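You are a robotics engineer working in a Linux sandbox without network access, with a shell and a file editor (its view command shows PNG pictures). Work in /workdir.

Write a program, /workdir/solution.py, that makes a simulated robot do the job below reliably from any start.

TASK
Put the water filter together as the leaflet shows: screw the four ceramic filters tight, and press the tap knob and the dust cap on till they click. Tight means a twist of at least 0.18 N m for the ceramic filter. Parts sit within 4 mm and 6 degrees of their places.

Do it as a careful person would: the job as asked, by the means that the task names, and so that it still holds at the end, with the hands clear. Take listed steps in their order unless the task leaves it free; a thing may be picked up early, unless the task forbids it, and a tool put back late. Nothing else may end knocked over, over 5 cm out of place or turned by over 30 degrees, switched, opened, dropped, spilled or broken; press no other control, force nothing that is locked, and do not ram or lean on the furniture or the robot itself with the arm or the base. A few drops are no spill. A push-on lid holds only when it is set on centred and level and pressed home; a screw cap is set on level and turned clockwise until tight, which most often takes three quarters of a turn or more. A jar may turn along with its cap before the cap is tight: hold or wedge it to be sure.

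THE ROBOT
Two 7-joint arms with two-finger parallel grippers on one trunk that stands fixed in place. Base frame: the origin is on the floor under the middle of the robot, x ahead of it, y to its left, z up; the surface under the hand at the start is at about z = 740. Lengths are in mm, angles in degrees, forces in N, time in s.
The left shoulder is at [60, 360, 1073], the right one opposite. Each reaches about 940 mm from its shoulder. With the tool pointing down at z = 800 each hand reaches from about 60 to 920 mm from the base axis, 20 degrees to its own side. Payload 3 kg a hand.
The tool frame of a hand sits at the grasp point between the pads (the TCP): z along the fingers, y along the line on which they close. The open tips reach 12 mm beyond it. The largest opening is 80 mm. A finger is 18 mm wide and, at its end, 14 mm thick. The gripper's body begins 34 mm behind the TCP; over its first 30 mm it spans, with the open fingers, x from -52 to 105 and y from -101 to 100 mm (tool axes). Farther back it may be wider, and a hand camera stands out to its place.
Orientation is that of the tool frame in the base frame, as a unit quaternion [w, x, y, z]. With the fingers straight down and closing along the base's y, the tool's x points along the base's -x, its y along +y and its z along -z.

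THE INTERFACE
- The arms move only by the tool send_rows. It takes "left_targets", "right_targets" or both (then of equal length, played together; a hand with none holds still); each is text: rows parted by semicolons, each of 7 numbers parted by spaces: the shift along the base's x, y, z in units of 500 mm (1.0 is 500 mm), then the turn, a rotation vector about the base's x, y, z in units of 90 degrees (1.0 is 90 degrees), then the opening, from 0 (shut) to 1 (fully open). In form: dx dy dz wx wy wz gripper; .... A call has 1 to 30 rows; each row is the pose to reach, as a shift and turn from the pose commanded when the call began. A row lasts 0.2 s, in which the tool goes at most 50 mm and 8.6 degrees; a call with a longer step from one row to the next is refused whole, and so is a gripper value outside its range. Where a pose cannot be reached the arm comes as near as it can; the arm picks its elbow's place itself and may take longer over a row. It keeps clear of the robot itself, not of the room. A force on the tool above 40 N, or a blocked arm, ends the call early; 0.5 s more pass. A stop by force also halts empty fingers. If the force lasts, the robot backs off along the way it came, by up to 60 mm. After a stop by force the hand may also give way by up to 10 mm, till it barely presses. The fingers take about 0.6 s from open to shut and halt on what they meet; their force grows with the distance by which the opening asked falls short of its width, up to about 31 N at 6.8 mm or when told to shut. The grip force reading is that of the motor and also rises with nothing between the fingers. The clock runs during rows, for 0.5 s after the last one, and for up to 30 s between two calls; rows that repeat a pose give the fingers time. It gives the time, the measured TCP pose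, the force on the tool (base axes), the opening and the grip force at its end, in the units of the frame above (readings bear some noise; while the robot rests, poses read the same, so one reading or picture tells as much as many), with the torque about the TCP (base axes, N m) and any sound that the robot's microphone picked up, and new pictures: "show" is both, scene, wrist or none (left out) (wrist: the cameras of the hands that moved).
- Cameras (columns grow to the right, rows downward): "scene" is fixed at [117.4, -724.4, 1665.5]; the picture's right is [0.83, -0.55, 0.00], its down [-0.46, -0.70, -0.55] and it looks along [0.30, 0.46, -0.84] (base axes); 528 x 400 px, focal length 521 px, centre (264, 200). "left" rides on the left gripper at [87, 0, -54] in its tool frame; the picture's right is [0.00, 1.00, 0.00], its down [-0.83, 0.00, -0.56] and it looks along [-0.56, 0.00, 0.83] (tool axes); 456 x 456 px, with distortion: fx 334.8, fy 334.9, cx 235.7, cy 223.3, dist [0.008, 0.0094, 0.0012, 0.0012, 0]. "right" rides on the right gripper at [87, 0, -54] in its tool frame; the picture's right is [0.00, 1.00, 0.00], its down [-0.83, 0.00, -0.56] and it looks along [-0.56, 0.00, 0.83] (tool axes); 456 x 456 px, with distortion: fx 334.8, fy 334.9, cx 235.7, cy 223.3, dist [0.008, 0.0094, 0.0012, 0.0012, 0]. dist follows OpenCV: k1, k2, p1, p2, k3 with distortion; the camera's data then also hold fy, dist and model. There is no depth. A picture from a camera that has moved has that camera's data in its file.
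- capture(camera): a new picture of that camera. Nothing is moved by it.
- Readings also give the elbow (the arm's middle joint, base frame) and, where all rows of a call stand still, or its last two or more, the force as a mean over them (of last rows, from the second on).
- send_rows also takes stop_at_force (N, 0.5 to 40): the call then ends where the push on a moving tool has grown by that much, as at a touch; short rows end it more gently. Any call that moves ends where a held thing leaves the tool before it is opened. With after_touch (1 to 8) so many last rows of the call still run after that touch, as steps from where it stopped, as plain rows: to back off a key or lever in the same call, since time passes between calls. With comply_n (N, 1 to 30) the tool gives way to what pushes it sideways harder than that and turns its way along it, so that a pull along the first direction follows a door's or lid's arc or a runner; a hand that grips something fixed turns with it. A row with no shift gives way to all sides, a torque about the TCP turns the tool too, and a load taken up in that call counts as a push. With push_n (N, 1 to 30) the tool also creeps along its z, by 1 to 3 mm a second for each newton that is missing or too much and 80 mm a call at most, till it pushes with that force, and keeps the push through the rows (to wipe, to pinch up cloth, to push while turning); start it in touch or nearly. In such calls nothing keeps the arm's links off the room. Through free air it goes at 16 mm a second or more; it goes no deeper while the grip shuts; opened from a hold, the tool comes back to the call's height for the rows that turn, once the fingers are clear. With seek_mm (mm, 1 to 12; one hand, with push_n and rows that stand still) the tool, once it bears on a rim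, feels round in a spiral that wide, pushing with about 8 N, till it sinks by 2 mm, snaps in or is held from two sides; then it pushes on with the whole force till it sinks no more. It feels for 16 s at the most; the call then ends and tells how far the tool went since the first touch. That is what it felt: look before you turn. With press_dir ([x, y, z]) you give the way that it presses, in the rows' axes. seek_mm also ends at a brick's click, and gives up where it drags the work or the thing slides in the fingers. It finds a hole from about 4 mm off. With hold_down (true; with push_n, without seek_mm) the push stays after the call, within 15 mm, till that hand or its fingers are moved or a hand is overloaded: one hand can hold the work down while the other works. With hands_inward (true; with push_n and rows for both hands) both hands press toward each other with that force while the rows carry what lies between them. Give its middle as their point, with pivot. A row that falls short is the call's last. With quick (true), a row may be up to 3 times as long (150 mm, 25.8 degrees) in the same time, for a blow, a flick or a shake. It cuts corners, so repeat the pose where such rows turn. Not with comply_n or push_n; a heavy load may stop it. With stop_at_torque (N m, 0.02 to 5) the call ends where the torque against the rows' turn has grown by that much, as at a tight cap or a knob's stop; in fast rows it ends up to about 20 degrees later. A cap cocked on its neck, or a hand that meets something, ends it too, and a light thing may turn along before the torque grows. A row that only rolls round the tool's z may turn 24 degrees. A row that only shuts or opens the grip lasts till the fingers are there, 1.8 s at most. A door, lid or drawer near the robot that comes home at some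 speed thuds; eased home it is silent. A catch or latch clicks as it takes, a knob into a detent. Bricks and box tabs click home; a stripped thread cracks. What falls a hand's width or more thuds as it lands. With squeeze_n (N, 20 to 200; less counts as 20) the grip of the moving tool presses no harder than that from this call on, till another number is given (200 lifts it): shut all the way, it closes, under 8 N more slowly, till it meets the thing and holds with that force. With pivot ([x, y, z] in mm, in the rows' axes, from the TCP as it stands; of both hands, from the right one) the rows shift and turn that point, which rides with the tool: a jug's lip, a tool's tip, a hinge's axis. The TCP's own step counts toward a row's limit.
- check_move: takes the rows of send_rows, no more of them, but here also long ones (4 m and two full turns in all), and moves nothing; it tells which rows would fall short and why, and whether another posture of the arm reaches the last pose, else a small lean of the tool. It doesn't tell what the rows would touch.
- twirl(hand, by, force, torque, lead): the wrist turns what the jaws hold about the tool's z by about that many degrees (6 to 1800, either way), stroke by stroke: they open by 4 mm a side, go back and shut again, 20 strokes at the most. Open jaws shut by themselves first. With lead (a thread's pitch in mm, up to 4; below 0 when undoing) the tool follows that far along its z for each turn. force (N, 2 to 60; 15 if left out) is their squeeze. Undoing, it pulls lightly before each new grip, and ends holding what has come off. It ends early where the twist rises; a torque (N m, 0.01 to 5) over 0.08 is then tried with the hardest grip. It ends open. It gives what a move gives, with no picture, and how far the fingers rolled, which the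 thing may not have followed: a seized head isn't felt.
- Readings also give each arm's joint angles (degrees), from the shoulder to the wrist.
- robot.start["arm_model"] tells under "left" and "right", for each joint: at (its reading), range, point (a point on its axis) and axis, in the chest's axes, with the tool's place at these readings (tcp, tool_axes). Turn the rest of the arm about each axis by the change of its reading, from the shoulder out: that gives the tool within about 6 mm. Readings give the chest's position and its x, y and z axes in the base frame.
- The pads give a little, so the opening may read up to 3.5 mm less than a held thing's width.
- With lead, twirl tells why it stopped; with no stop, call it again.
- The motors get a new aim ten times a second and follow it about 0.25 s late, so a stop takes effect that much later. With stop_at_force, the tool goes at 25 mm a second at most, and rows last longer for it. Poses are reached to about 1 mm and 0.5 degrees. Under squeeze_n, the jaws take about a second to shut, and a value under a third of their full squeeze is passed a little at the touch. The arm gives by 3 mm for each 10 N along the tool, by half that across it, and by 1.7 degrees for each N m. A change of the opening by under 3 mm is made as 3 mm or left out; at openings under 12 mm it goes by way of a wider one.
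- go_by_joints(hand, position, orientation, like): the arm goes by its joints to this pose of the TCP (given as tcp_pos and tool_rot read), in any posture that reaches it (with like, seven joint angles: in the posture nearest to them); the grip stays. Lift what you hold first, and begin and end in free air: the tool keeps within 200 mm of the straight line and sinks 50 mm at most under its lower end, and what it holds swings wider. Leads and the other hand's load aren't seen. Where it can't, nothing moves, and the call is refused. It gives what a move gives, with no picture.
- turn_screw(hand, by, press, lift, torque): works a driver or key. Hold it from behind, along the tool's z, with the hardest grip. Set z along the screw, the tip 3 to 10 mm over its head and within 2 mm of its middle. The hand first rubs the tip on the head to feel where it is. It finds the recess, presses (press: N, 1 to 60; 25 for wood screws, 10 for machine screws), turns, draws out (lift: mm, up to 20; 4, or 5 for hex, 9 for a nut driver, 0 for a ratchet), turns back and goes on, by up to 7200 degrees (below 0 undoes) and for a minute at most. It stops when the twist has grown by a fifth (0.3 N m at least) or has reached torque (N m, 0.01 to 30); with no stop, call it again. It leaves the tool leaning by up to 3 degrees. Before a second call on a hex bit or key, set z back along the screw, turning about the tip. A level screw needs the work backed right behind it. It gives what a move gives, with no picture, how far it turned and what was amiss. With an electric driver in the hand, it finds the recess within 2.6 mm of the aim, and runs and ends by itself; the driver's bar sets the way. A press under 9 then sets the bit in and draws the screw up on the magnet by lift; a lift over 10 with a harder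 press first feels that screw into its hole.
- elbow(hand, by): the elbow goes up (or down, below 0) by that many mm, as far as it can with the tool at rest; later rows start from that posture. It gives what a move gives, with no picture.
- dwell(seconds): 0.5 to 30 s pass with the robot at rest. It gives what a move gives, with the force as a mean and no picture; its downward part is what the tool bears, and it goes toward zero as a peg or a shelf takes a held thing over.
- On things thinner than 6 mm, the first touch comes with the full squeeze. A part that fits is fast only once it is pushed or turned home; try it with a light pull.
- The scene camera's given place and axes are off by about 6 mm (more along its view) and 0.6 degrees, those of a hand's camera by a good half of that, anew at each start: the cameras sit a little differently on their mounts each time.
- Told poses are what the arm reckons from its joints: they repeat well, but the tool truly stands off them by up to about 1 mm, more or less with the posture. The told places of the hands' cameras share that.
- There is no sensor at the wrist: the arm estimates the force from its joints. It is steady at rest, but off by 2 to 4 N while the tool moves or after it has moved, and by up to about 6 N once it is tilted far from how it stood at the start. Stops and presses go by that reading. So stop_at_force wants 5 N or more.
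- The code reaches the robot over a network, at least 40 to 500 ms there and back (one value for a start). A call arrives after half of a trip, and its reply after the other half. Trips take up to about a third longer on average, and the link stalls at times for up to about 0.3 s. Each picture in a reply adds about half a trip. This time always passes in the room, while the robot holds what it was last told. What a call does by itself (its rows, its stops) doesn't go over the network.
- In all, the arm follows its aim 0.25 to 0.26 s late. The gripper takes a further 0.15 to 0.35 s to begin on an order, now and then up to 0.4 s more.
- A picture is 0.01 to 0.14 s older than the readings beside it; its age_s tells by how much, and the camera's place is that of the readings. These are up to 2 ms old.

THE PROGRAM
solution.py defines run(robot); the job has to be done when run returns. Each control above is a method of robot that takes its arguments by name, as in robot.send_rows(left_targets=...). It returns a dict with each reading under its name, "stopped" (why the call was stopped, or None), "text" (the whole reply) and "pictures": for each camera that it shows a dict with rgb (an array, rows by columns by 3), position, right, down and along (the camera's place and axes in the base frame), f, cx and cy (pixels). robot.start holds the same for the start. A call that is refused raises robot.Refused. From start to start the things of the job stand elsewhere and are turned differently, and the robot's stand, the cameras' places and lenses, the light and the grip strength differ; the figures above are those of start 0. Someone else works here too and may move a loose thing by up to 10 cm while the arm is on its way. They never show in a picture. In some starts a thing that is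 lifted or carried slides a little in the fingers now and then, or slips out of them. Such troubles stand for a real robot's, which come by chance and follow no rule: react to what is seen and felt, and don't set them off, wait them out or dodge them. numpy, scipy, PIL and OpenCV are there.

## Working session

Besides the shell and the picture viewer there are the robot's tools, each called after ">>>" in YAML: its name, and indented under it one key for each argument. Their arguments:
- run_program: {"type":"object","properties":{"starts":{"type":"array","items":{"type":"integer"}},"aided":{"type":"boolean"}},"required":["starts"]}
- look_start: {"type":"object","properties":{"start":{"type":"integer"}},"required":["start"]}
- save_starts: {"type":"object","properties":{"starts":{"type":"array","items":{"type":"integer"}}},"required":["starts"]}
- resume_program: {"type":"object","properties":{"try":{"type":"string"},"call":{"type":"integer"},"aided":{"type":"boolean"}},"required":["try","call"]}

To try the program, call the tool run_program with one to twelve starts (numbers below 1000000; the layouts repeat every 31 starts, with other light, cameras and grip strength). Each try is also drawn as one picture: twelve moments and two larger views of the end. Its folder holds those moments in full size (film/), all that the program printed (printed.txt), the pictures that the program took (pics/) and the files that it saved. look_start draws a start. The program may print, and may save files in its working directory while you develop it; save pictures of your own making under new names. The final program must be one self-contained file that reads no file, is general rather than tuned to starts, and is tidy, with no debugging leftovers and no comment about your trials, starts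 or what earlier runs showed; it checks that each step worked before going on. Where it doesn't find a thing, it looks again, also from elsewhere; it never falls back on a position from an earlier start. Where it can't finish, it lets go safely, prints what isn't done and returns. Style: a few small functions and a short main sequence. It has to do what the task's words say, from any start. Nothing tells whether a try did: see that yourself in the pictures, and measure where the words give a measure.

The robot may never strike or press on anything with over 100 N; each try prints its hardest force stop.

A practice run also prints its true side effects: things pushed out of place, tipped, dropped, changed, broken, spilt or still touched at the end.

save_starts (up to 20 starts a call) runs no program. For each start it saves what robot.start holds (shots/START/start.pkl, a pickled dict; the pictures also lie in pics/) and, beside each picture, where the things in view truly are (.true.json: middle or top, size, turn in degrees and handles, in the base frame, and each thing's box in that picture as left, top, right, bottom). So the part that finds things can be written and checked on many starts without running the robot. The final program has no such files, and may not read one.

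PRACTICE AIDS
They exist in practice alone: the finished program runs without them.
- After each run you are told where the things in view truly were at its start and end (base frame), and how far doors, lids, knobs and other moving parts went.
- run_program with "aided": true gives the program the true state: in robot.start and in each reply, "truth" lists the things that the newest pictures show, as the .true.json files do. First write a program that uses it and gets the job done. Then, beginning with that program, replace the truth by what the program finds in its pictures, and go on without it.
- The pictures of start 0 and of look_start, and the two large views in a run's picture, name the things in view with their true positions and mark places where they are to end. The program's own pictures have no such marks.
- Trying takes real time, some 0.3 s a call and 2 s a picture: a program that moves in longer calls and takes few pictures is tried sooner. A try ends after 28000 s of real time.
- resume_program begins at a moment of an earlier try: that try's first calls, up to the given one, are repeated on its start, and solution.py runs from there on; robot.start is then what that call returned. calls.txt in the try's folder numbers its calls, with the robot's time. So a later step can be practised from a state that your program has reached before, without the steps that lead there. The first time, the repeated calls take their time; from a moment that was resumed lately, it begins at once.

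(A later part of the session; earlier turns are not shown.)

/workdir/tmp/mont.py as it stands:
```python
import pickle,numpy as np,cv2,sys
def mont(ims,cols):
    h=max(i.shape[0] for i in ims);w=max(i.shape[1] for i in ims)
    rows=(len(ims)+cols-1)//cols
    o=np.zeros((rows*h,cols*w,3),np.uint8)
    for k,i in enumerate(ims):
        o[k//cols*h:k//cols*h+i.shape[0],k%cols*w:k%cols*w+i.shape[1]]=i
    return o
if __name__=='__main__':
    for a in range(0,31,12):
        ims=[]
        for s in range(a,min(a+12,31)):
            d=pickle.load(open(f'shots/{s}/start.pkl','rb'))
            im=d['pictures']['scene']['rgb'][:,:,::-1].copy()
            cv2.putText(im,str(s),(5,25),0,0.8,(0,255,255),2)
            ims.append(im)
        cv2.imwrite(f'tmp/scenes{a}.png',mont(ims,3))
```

>>> run_program:
  starts: [13,17]
  aided: true

```text
start 13: the program ran to its end; ended at 104 s after 52 calls; force stops 1, the hardest at 40 N; side effects: none; picture: runs/005_start13/film.png
truly, at the start (base frame, mm): steel filter tank middle [522.0, 120.0, 819.0], turned -90.0 degrees; black cartridge middle [336.0, 62.0, 789.0], turned -89.0 degrees; beige cartridge middle [316.0, 4.0, 789.0], turned 4.0 degrees; blue filter plate middle [645.0, 386.0, 769.0], turned 100.0 degrees; red rubber washer middle [626.0, -206.0, 753.0], turned 139.0 degrees; red rubber washer middle [315.0, -153.0, 753.0], turned -118.0 degrees; red rubber washer middle [568.0, -21.0, 753.0], turned 156.0 degrees; red rubber washer middle [354.0, -396.0, 744.0], turned -129.0 degrees; clear upper tank middle [576.0, 603.0, 796.0], turned -75.0 degrees; blue filter lid middle [383.0, 427.0, 762.0], turned 92.0 degrees; white filler cup middle [383.0, 204.0, 762.0], turned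 -163.0 degrees; yellow felt plug middle [329.0, 572.0, 766.0], turned -18.0 degrees; red tap knob middle [387.0, 71.0, 762.0], turned -77.0 degrees; ceramic filter middle [426.0, -54.0, 767.0], turned -159.0 degrees; ceramic filter middle [525.0, -125.0, 767.0], turned -107.0 degrees; ceramic filter middle [477.0, -304.0, 767.0], turned 108.0 degrees
truly, at the end (base frame, mm): steel filter tank middle [522.0, 120.0, 819.0], turned -90.0 degrees; black cartridge middle [336.0, 62.0, 789.0], turned -89.0 degrees; beige cartridge middle [316.0, 4.0, 789.0], turned 4.0 degrees; blue filter plate middle [645.0, 386.0, 769.0], turned 100.0 degrees; red rubber washer middle [626.0, -206.0, 753.0], turned 139.0 degrees; red rubber washer middle [568.0, -21.0, 753.0], turned 156.0 degrees; red rubber washer middle [354.0, -396.0, 744.0], turned -129.0 degrees; clear upper tank middle [576.0, 603.0, 796.0], turned -75.0 degrees; blue filter lid middle [383.0, 427.0, 762.0], turned 92.0 degrees; white filler cup middle [383.0, 204.0, 762.0], turned -163.0 degrees; yellow felt plug middle [329.0, 572.0, 766.0], turned -18.0 degrees; red tap knob middle [384.0, 70.0, 762.0], turned -168.0 degrees; ceramic filter middle [425.0, -55.0, 768.0], turned -159.0 degrees; ceramic filter middle [525.0, -123.0, 768.0], turned -107.0 degrees; ceramic filter middle [477.0, -302.0, 768.0], turned 108.0 degrees; ceramic filter middle [631.0, -287.0, 768.0], turned 141.0 degrees
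plate 230 90 0 [686.1, 385.8, 905.3] [687. 386. 905.] [-2.4, 47.6, 0.7, 69.1, -1.6, 97.2, -1.4] None
plate 200 56 0 [620.1, 385.9, 880.5] [620. 386. 881.] [-3.4, 18.4, 0.7, 125.0, -0.3, 36.8, -2.5] None
plate 190 20 0 [568.4, 385.5, 841.6] [569. 386. 841.] [141.8, -28.7, -140.3, 150.4, 24.5, -32.6, -33.4] None
clear 260 90 0 [617.2, 602.8, 962.4] [618. 603. 962.] [125.3, -51.2, -126.1, 75.2, -41.2, 107.5, 0.0] None
clear 240 56 30 [535.0, 578.9, 940.2] [535. 579. 941.] [85.6, -19.3, -109.6, 130.5, -25.5, 46.0, 23.3] None
clear 230 20 45 [495.0, 522.2, 881.9] [495. 522. 882.] [65.7, -78.2, -94.0, 154.5, -125.5, 76.8, 93.1] None
lid 230 90 0 [424.5, 426.4, 898.4] [425. 427. 898.] [89.8, -78.3, -89.0, 130.7, -58.1, 109.2, 42.5] None
lid 200 56 0 [357.5, 426.7, 874.3] [358. 427. 874.] [43.0, -35.4, -71.4, 168.7, -58.0, 40.3, 26.1] None
lid 190 25 170 [451.8, 415.2, 841.0] [452. 415. 841.] [-103.7, -83.0, 96.7, 129.8, 61.4, 95.1, 118.0] None
plug 160 90 0 [370.3, 572.0, 832.4] [371. 572. 833.] [-143.9, -30.5, 119.1, 139.4, 13.1, 57.5, -38.8] None
plug 150 56 30 [331.5, 573.4, 836.3] [332. 574. 836.] [-113.6, -5.9, 81.0, 165.3, 20.1, 16.6, -22.1] None
plug 140 20 90 [328.6, 542.7, 821.4] [329. 543. 821.] [-97.6, -61.9, 119.8, 164.0, 95.4, 20.1, 22.1] None
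STOP stopped in row 5 (left hand): the force on the tool passed its limit at 40 N (the readings are from after the stop); the commanded pose is now the measured one
cup 180 90 0 [423.6, 203.7, 859.0] [425. 204. 849.] [-94.2, -37.7, 112.0, 130.4, 40.9, 80.2, -13.2] stopped in row 5 (left hand): the force on the tool passed its limit at 40 N (the readings are from after the stop); the commanded pose is now the measured one
cup 170 56 180 [391.4, 203.6, 849.4] [391. 204. 849.] [-14.3, -2.2, 40.6, 162.3, 4.2, 19.5, -157.8] None
tank 230 90 0 [497.4, 154.8, 988.3] [582. 120. 986.] [122.2, -99.1, -74.9, 122.3, -63.9, 99.8, -208.8] None
tank 230 60 0 [424.2, 155.3, 989.5] [508. 120. 989.] [102.1, -84.7, -75.3, 153.0, -79.7, 73.4, -206.3] None
tank 260 35 -30 [416.4, 160.4, 980.2] [443. 176. 980.] [102.0, -98.5, -76.9, 155.9, -88.3, 83.1, -209.0] None

start 17: the program ran to its end; ended at 135 s after 71 calls; force stops 0; side effects: none; picture: runs/005_start17/film.png
truly, at the start (base frame, mm): steel filter tank middle [572.0, 20.0, 819.0], turned -90.0 degrees; black cartridge middle [389.0, -154.0, 789.0], turned -165.0 degrees; beige cartridge middle [483.0, -239.0, 789.0], turned 99.0 degrees; blue filter plate middle [661.0, 210.0, 769.0], turned 9.0 degrees; red rubber washer middle [523.0, -100.0, 753.0], turned -66.0 degrees; red rubber washer middle [343.0, -253.0, 750.0], turned -32.0 degrees; red rubber washer middle [593.0, -162.0, 753.0], turned 129.0 degrees; red rubber washer middle [451.0, -506.0, 744.0], turned 77.0 degrees; clear upper tank middle [618.0, 504.0, 796.0], turned 172.0 degrees; blue filter lid middle [419.0, 389.0, 762.0], turned -11.0 degrees; white filler cup middle [411.0, 90.0, 762.0], turned 146.0 degrees; yellow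 felt plug middle [364.0, 167.0, 766.0], turned -93.0 degrees; red tap knob middle [557.0, -469.0, 753.0], turned 126.0 degrees; ceramic filter middle [369.0, -58.0, 767.0], turned -145.0 degrees; ceramic filter middle [653.0, -91.0, 767.0], turned -85.0 degrees; ceramic filter middle [387.0, -315.0, 767.0], turned 72.0 degrees
truly, at the end (base frame, mm): steel filter tank middle [572.0, 20.0, 819.0], turned -90.0 degrees; black cartridge middle [389.0, -154.0, 789.0], turned -165.0 degrees; beige cartridge middle [483.0, -239.0, 789.0], turned 99.0 degrees; blue filter plate middle [661.0, 210.0, 769.0], turned 9.0 degrees; red rubber washer middle [523.0, -100.0, 753.0], turned -66.0 degrees; red rubber washer middle [343.0, -253.0, 750.0], turned -32.0 degrees; red rubber washer middle [593.0, -162.0, 753.0], turned 129.0 degrees; red rubber washer middle [451.0, -506.0, 744.0], turned 77.0 degrees; clear upper tank middle [618.0, 504.0, 796.0], turned 172.0 degrees; blue filter lid middle [419.0, 389.0, 762.0], turned -11.0 degrees; white filler cup middle [411.0, 90.0, 762.0], turned 146.0 degrees; yellow felt plug middle [364.0, 167.0, 766.0], turned -93.0 degrees; red tap knob middle [557.0, -469.0, 753.0], turned 126.0 degrees; ceramic filter middle [369.0, -58.0, 767.0], turned -145.0 degrees; ceramic filter middle [653.0, -91.0, 767.0], turned -85.0 degrees; ceramic filter middle [387.0, -315.0, 767.0], turned 72.0 degrees
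knob 140 90 0 [598.9, -469.4, 799.4] [ 599. -469.  800.] [-4.3, 42.5, -6.2, 95.9, -1.5, 75.5, -9.5] None
knob 140 56 36 [564.4, -463.7, 814.6] [ 564. -464.  815.] [-7.6, 21.6, -3.7, 133.9, 3.3, 24.6, -49.9] None
knob 140 25 -30 [536.5, -457.3, 810.5] [ 536. -457.  811.] [-65.1, 29.1, 46.6, 139.3, -120.8, 25.3, 118.8] None
washer 140 90 0 [492.8, -505.4, 790.0] [ 493. -506.  791.] [-23.2, 31.1, 7.7, 119.2, -13.9, 64.1, -5.6] None
washer 140 56 0 [459.0, -505.8, 805.4] [ 460. -506.  806.] [-26.6, 13.8, 5.5, 150.8, -4.9, 15.5, -16.6] None
washer 140 20 -30 [425.2, -491.3, 798.5] [ 426. -491.  799.] [-103.5, -55.7, 115.5, 155.3, 148.1, 31.3, -84.3] None
filter 170 90 0 [428.5, -314.9, 843.5] [ 429. -315.  844.] [-106.1, -35.8, 113.3, 135.1, 34.4, 73.0, -22.2] None
filter 170 56 -18 [379.6, -312.6, 853.9] [ 379. -312.  854.] [-61.1, -40.0, 86.3, 163.9, 68.7, 43.6, -19.4] None
filter 160 25 72 [373.9, -355.9, 833.2] [ 374. -356.  833.] [-26.6, -3.0, 21.9, 166.0, 75.6, 32.2, -147.5] None
beige 170 90 0 [524.7, -239.1, 865.5] [ 525. -239.  866.] [-36.9, 39.1, 53.0, 113.8, -20.4, 77.3, 29.7] None
beige 170 56 0 [474.9, -238.7, 875.6] [ 475. -239.  876.] [-86.0, -9.8, 105.4, 149.8, 19.8, 29.2, 2.2] None
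beige 170 15 45 [438.8, -283.5, 848.5] [ 438. -284.  849.] [-8.8, 1.3, 18.4, 158.3, 122.7, 26.3, -153.8] None
tap 200 85 0 [523.4, 20.1, 929.6] [523.  20. 930.] [-5.1, 43.7, 50.0, 92.6, -13.1, 80.0, 47.1] None
tap 200 50 0 [454.9, 19.8, 929.0] [454.  20. 928.] [-8.5, 16.8, 53.3, 129.0, -28.0, 39.8, 64.6] None
tap 200 30 70 [466.8, -47.1, 909.4] [467. -47. 909.] [0.6, 7.4, 39.7, 144.5, 47.8, 10.9, -76.5] None
tank 230 90 0 [630.3, 19.6, 986.4] [631.  20. 986.] [20.9, 65.3, 24.6, 29.4, -2.9, 116.0, 36.8] None
tank 230 60 0 [556.6, 20.2, 989.0] [557.  20. 989.] [16.3, 21.0, 22.8, 103.8, -6.4, 60.1, 41.3] None
tank 260 35 30 [491.6, -36.5, 979.3] [492. -36. 980.] [11.7, -0.7, 24.9, 141.8, -7.1, 18.1, 13.0] None
[500.0, 57.7, 1179.5] [ 500.           57.98790076 1179.88348817]
[353.3, -2.9, 1179.1] [ 352.93034497   -2.93034497 1179.88348817]
[500.4, 4.3, 1243.4] [ 500.            4.44212775 1243.78968082]
[500.3, 144.3, 1154.0] [ 500.          144.56918941 1154.00974764]
```

```bash
cd /workdir; cat > tmp/show.py <<'E'
import cv2,numpy as np,glob,sys,os
sys.path.insert(0,'tmp')
from mont import mont
def show(fs,cols=4,scale=1.0,out='tmp/a.png',flip=True):
    ims=[]
    for f in fs:
        im=cv2.imread(f)
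        if flip and ('left' in f or 'right' in f): im=im[::-1,::-1].copy()
        if scale!=1: im=cv2.resize(im,None,fx=scale,fy=scale,interpolation=cv2.INTER_CUBIC if scale>1 else cv2.INTER_AREA)
        cv2.putText(im,os.path.basename(f)[:-4],(150,16),0,0.5,(0,255,255),1)
        ims.append(im)
    cv2.imwrite(out,mont(ims,cols))
if __name__=='__main__':
    fs=sorted(glob.glob(sys.argv[1]))
    a,b=int(sys.argv[2]),int(sys.argv[3])
    show(fs[a:b],int(sys.argv[4]) if len(sys.argv)>4 else 4,float(sys.argv[5]) if len(sys.argv)>5 else 1,sys.argv[6] if len(sys.argv)>6 else 'tmp/a.png')
E
python3 tmp/show.py 'runs/005_start13/pics/*left.png' 1 18 4 1 tmp/a.png;  python3 tmp/show.py 'runs/005_start17/pics/*t.png' 2 26 4 1 tmp/b.png
```

```text
(no output)
```

View /workdir/tmp/a.png

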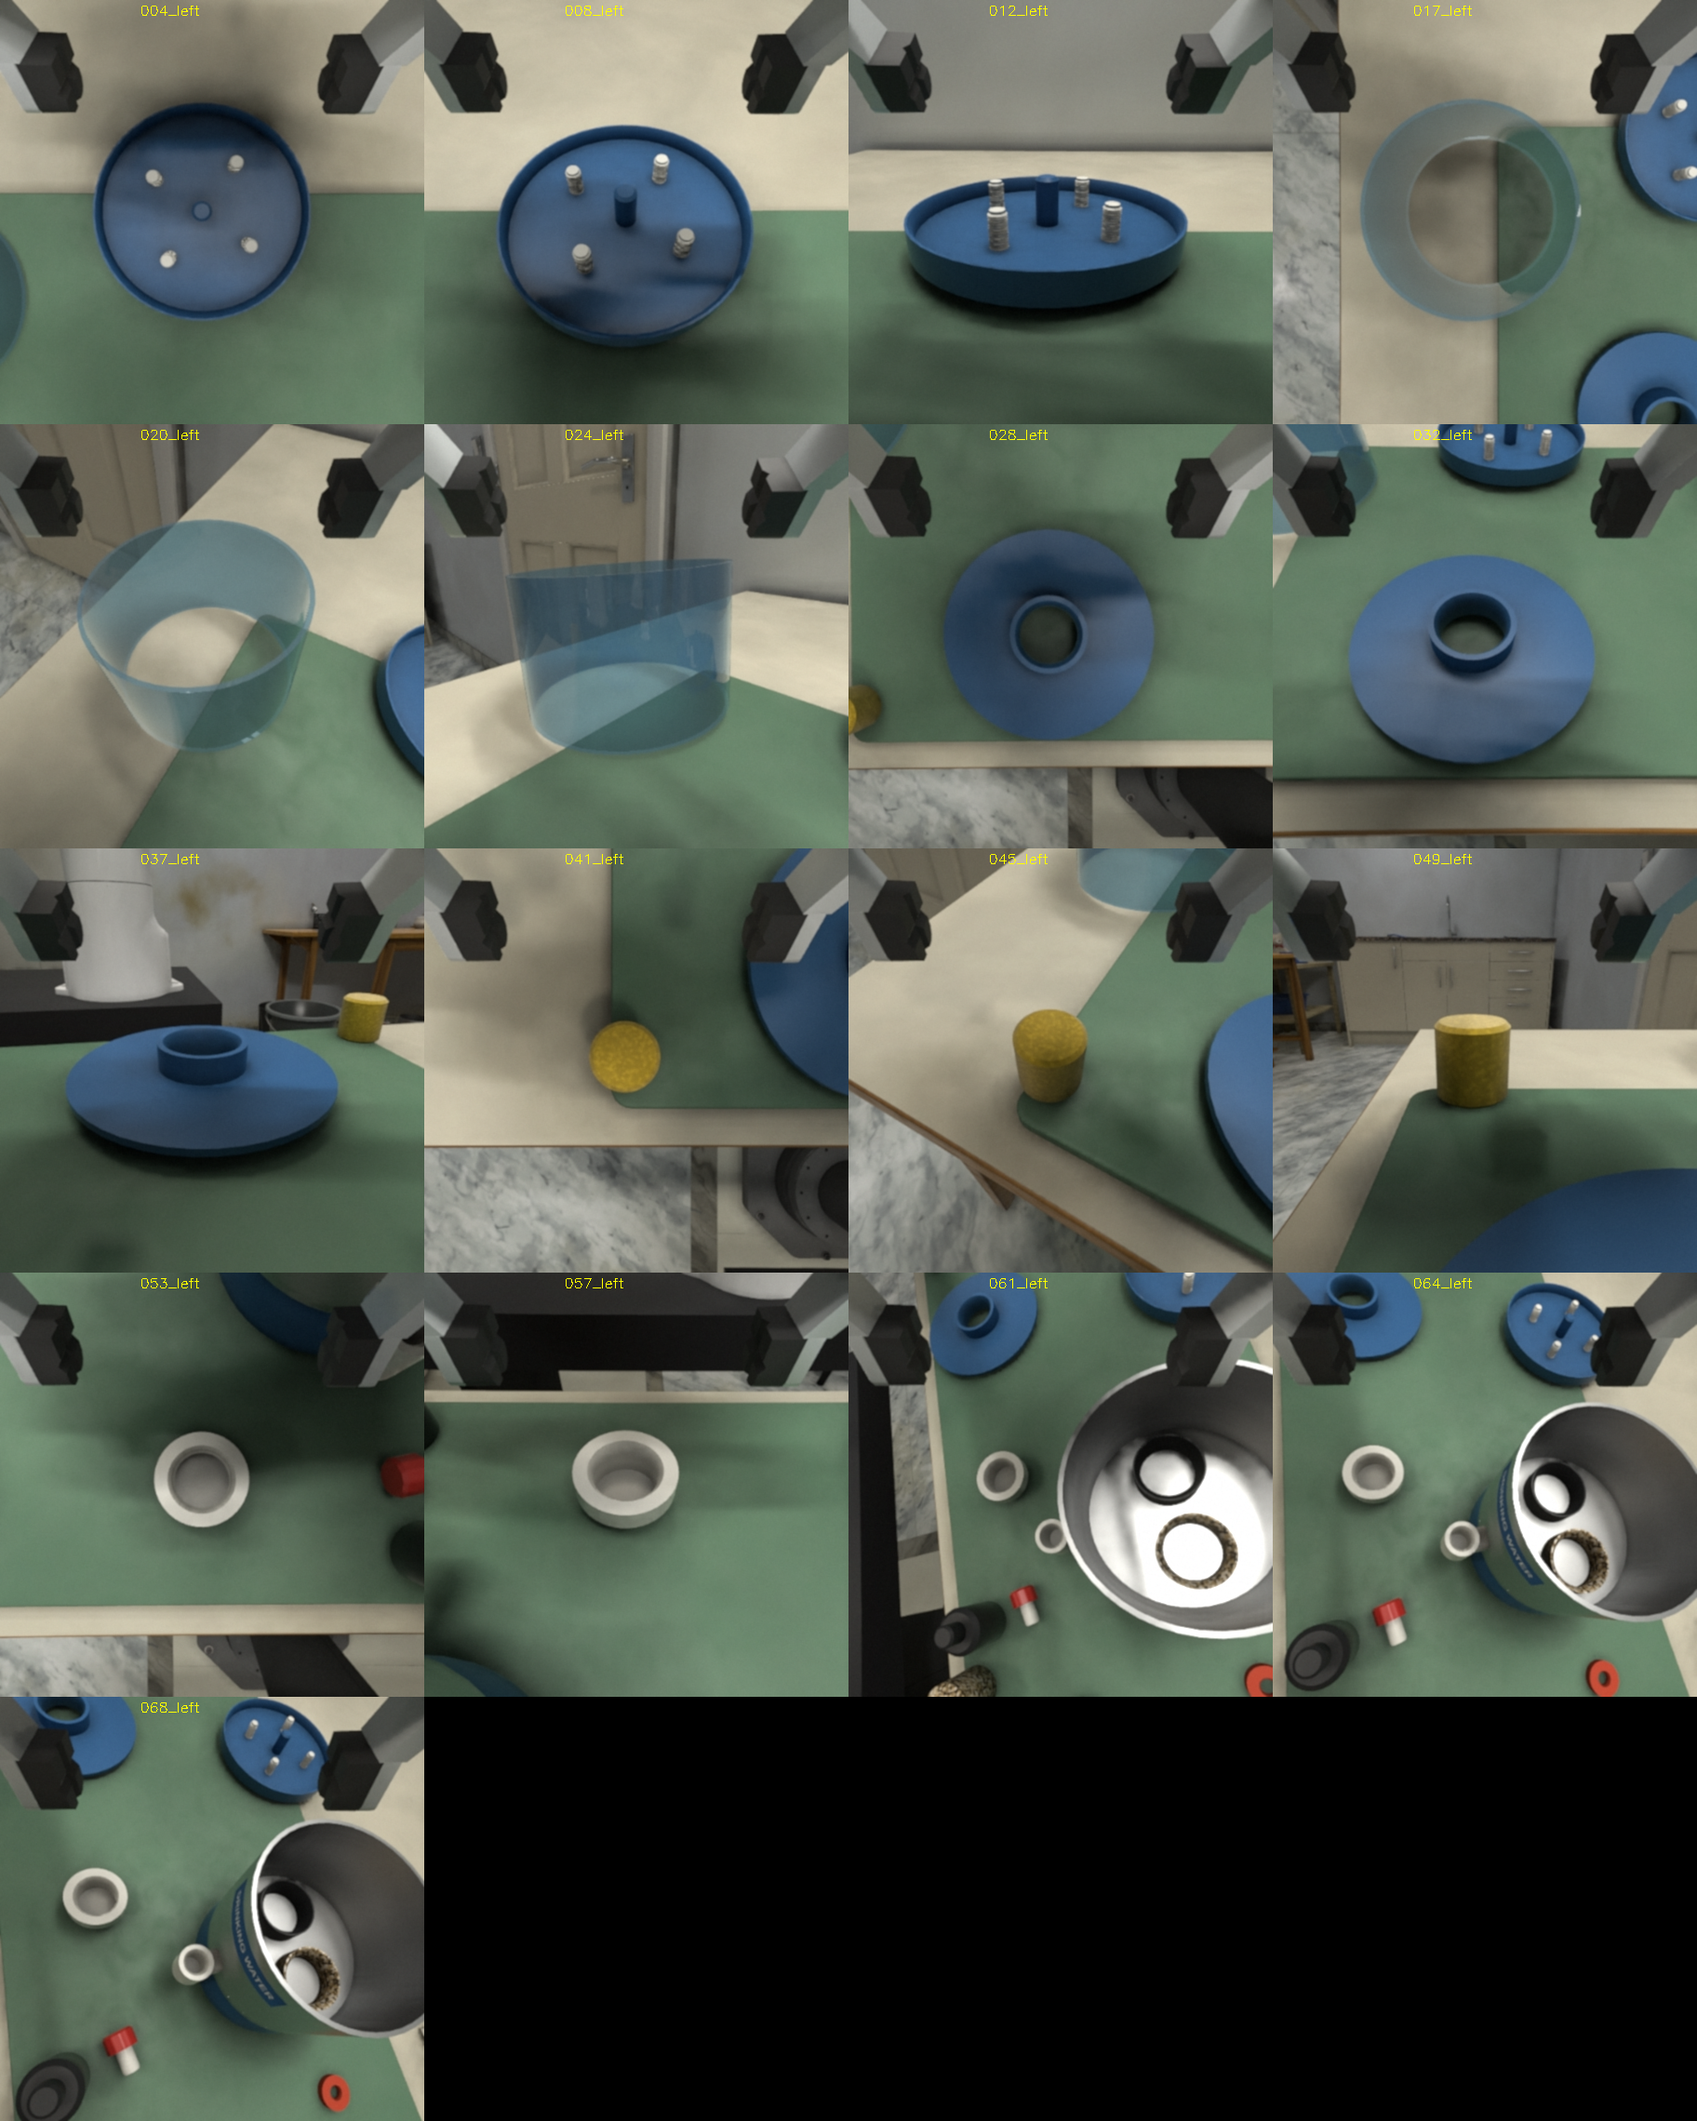

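View /workdir/tmp/b.png

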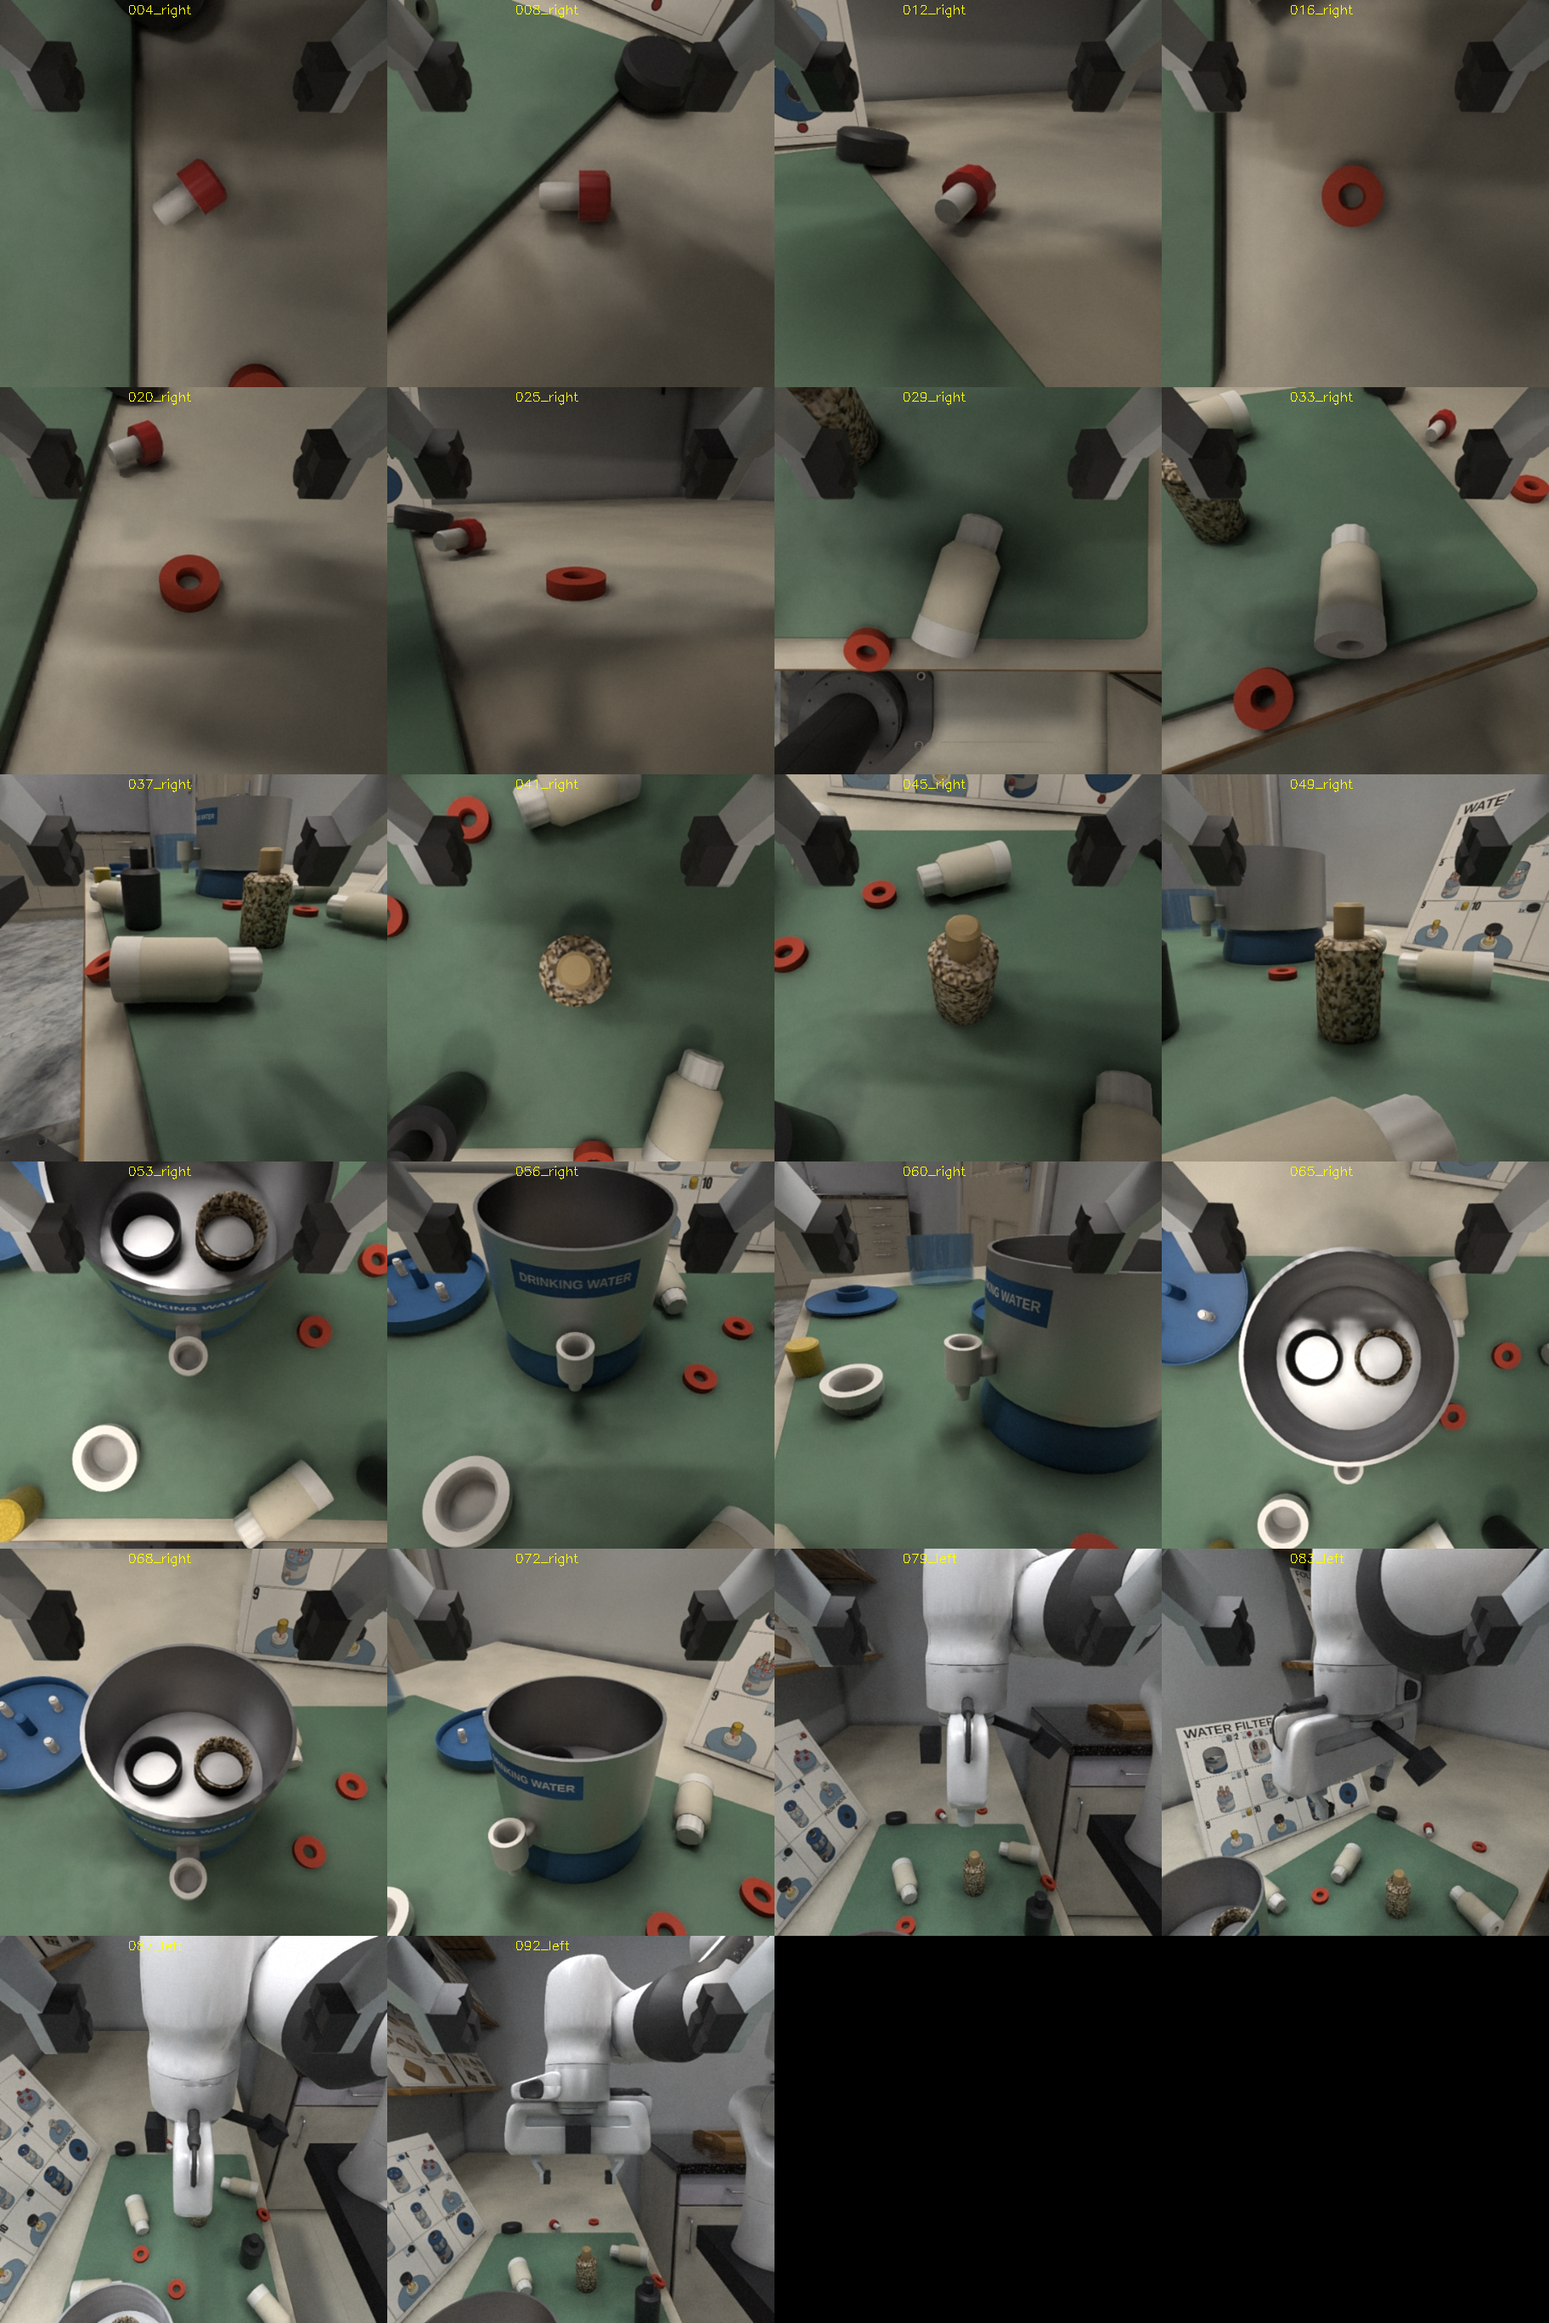

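```bash
cd /workdir; mkdir -p src; cat > tmp/devlib.py <<'E'
import json,glob,os,sys,pickle
import numpy as np, cv2
sys.path.insert(0,'/workdir/tmp')
from mont import mont
def loadpic(f):
    d=json.load(open(f[:-4]+'.json'))
    d={k:(np.array(v,float) if isinstance(v,list) else v) for k,v in d.items()}
    d['rgb']=cv2.imread(f)[:,:,::-1].copy(); d['file']=f
    return d
E
cat > tmp/ba.py <<'E'
from devlib import *
from scipy.optimize import least_squares
from scipy.spatial.transform import Rotation as Rot
def rays(p,uv):
    K=np.array([[p['f'],0,p['cx']],[0,p.get('fy',p['f']),p['cy']],[0,0,1]])
    n=cv2.undistortPoints(uv.reshape(-1,1,2).astype(np.float64),K,p.get('dist')).reshape(-1,2)
    return np.c_[n,np.ones(len(n))]
def ba(fs,verbose=True):
    P=[loadpic(f) for f in fs]
    sift=cv2.SIFT_create(contrastThreshold=0.015,enable_precise_upscale=True)
    m=np.full((456,456),255,np.uint8); m[315:,:130]=0; m[315:,345:]=0
    F=[sift.detectAndCompute(cv2.cvtColor(p['rgb'],cv2.COLOR_RGB2GRAY),m) for p in P]
    M=[]
    for i in range(len(P)):
        for j in range(i):
            if F[i][1] is None or F[j][1] is None or len(F[j][1])<3: continue
            mm=[a for a,b in cv2.BFMatcher().knnMatch(F[i][1],F[j][1],k=2) if a.distance<.7*b.distance]
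            if len(mm)<3: continue
            a=rays(P[i],np.array([F[i][0][x.queryIdx].pt for x in mm]));b=rays(P[j],np.array([F[j][0][x.trainIdx].pt for x in mm]))
            M.append((i,j,a,b))
    def res(x):
        dR=Rot.from_rotvec(x[:3]/335).as_matrix();out=[]
        for i,j,a,b in M:
            Ri=np.c_[P[i]['right'],P[i]['down'],P[i]['along']];Rj=np.c_[P[j]['right'],P[j]['down'],P[j]['along']]
            t=(P[i]['position']+Ri@x[3:])-(P[j]['position']+Rj@x[3:]);t/=np.linalg.norm(t)
            A=a@(Ri@dR).T;B=b@(Rj@dR).T
            out.append(335*np.einsum('ij,ij->i',np.cross(t,A),B)/np.sqrt((np.cross(t,A)**2).sum(1)+(np.cross(t,B)**2).sum(1)))
        return np.concatenate(out)
    x=np.zeros(6)
    for s in (5,2,.7,.4):
        r=least_squares(lambda x:np.r_[res(x),x/np.array([4,4,4,4,4,4])*.3],x,loss='cauchy',f_scale=s);x=r.x
    e=res(x)
    if verbose: print(len(e),(abs(e)<1).sum(),np.median(abs(e)),np.median(abs(res(0*x))),x.round(2),np.sqrt(np.diag(np.linalg.inv(r.jac.T@r.jac))).round(2)*.4)
    return x
if __name__=='__main__':
    ba(sorted(glob.glob('runs/005_start13/pics/*left.png')))
    ba(sorted(glob.glob('runs/005_start17/pics/*right.png')))
    ba(sorted(glob.glob('runs/004_start0/pics/*right.png')))
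E
python3 tmp/ba.py; cat runs/005_start17/pics/004_right.json; ls runs/005_start17/pics | head
```

```text
752 242 57.75072596122264 57.90270374350223 [  3.36  -7.42   1.05   9.71 -17.05  -0.44] [0.596 0.248 0.268 0.06  0.656 0.428]
1370 282 59.03327820274227 59.07392791245081 [-0.78  0.75 -0.76  0.69 -1.39 -3.52] [0.272 0.376 0.272 0.296 0.328 0.188]
7749 5556 0.266998419214518 0.5690297735327535 [ -1.15   1.51   0.82 -98.58  -4.46  -5.16] [ 0.06   0.048  0.024 10.172  0.46   0.164]
{"position": [556.6, -469.5, 890.8], "right": [-0.003, 1.0, 0.0023], "down": [1.0, 0.003, -0.0004], "along": [-0.0005, 0.0023, -1.0], "f": 334.8, "cx": 235.7, "cy": 223.3, "fy": 334.9, "dist": [0.008, 0.0094, 0.0012, 0.0012, 0], "model": "radial", "age_s": 0.041}000_left.json
000_left.png
000_right.json
000_right.png
000_scene.json
000_scene.png
004_right.json
004_right.png
008_right.json
008_right.png
```

```bash
cd /workdir; cat > tmp/rect.py <<'E'
from devlib import *
def proj(p,P):
    q=(P-p['position'])@np.c_[p['right'],p['down'],p['along']]
    x,y=q[...,0]/q[...,2],q[...,1]/q[...,2]
    k1,k2,p1,p2,k3=p.get('dist',np.zeros(5));r2=x*x+y*y;s=1+k1*r2+k2*r2*r2+k3*r2**3
    return np.stack([(x*s+2*p1*x*y+p2*(r2+2*x*x))*p['f']+p['cx'],(y*s+p1*(r2+2*y*y)+2*p2*x*y)*p.get('fy',p['f'])+p['cy']],-1)
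def rect(f,o,ax,R,h0,h1,sc=5,side=None):
    p=loadpic(f);o=np.array(o,float);ax=np.array(ax,float)
    u=np.cross(ax,p['position']-o) if side is None else np.array(side,float);u/=np.linalg.norm(u)
    r=np.arange(-R,R,1/sc);h=np.arange(h1,h0,-1/sc)
    uv=proj(p,o+r[None,:,None]*u+h[:,None,None]*ax).astype(np.float32)
    im=cv2.remap(p['rgb'][:,:,::-1].copy(),uv[...,0],uv[...,1],cv2.INTER_CUBIC)
    im=(255*(im/255.)**.65).astype(np.uint8)
    for hh in range(int(np.ceil(h0/10))*10,int(h1),10):
        for rr in range(-int(R//10)*10,int(R),10):
            cv2.drawMarker(im,(int((rr+R)*sc),int((h1-hh)*sc)),(0,255,255) if rr and hh else (255,0,255),cv2.MARKER_CROSS,5)
        cv2.putText(im,str(hh),(0,int((h1-hh)*sc)),0,.4,(255,255,255))
    return im
if __name__=='__main__':
    A='runs/005_start13/pics/%03d_left.png';B='runs/005_start17/pics/%03d_right.png';Z=[0,0,1]
    d=lambda y:[np.sin(np.radians(y)),-np.cos(np.radians(y)),0]
    ims=[rect(B%37,np.array([387,-315,767])-40*np.array(d(72)),d(72),30,-10,90),rect(B%49,[483,-239,749],Z,30,-10,90),rect(B%8,np.array([557,-469,753])-17*np.array(d(126)),-np.array(d(126))*-1,25,-10,45,6),rect(B%60,[589,20,749],Z,120,-10,150,3.1,side=[1,0,0])[:,:320],
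    rect(A%49,[329,572,749],Z,25,-10,45,6),rect(B%60,[411,90,749],Z,35,-15,45,4.5),rect(B%25,[451,-506,740],Z,25,-10,20,6),rect(B%12,[622,-415,749],Z,50,-20,40,3)]
    cv2.imwrite('tmp/a.png',np.vstack([cv2.copyMakeBorder(x,0,0,0,1500-x.shape[1],0) for x in [mont(ims[:4],4),mont(ims[4:],4),mont([rect(A%12,[645,386,749],Z,90,-30,55,4),rect(A%37,[383,427,749],Z,90,-35,50,4)],2)]]))
E
python3 tmp/rect.py
```

```text
(no output)
```

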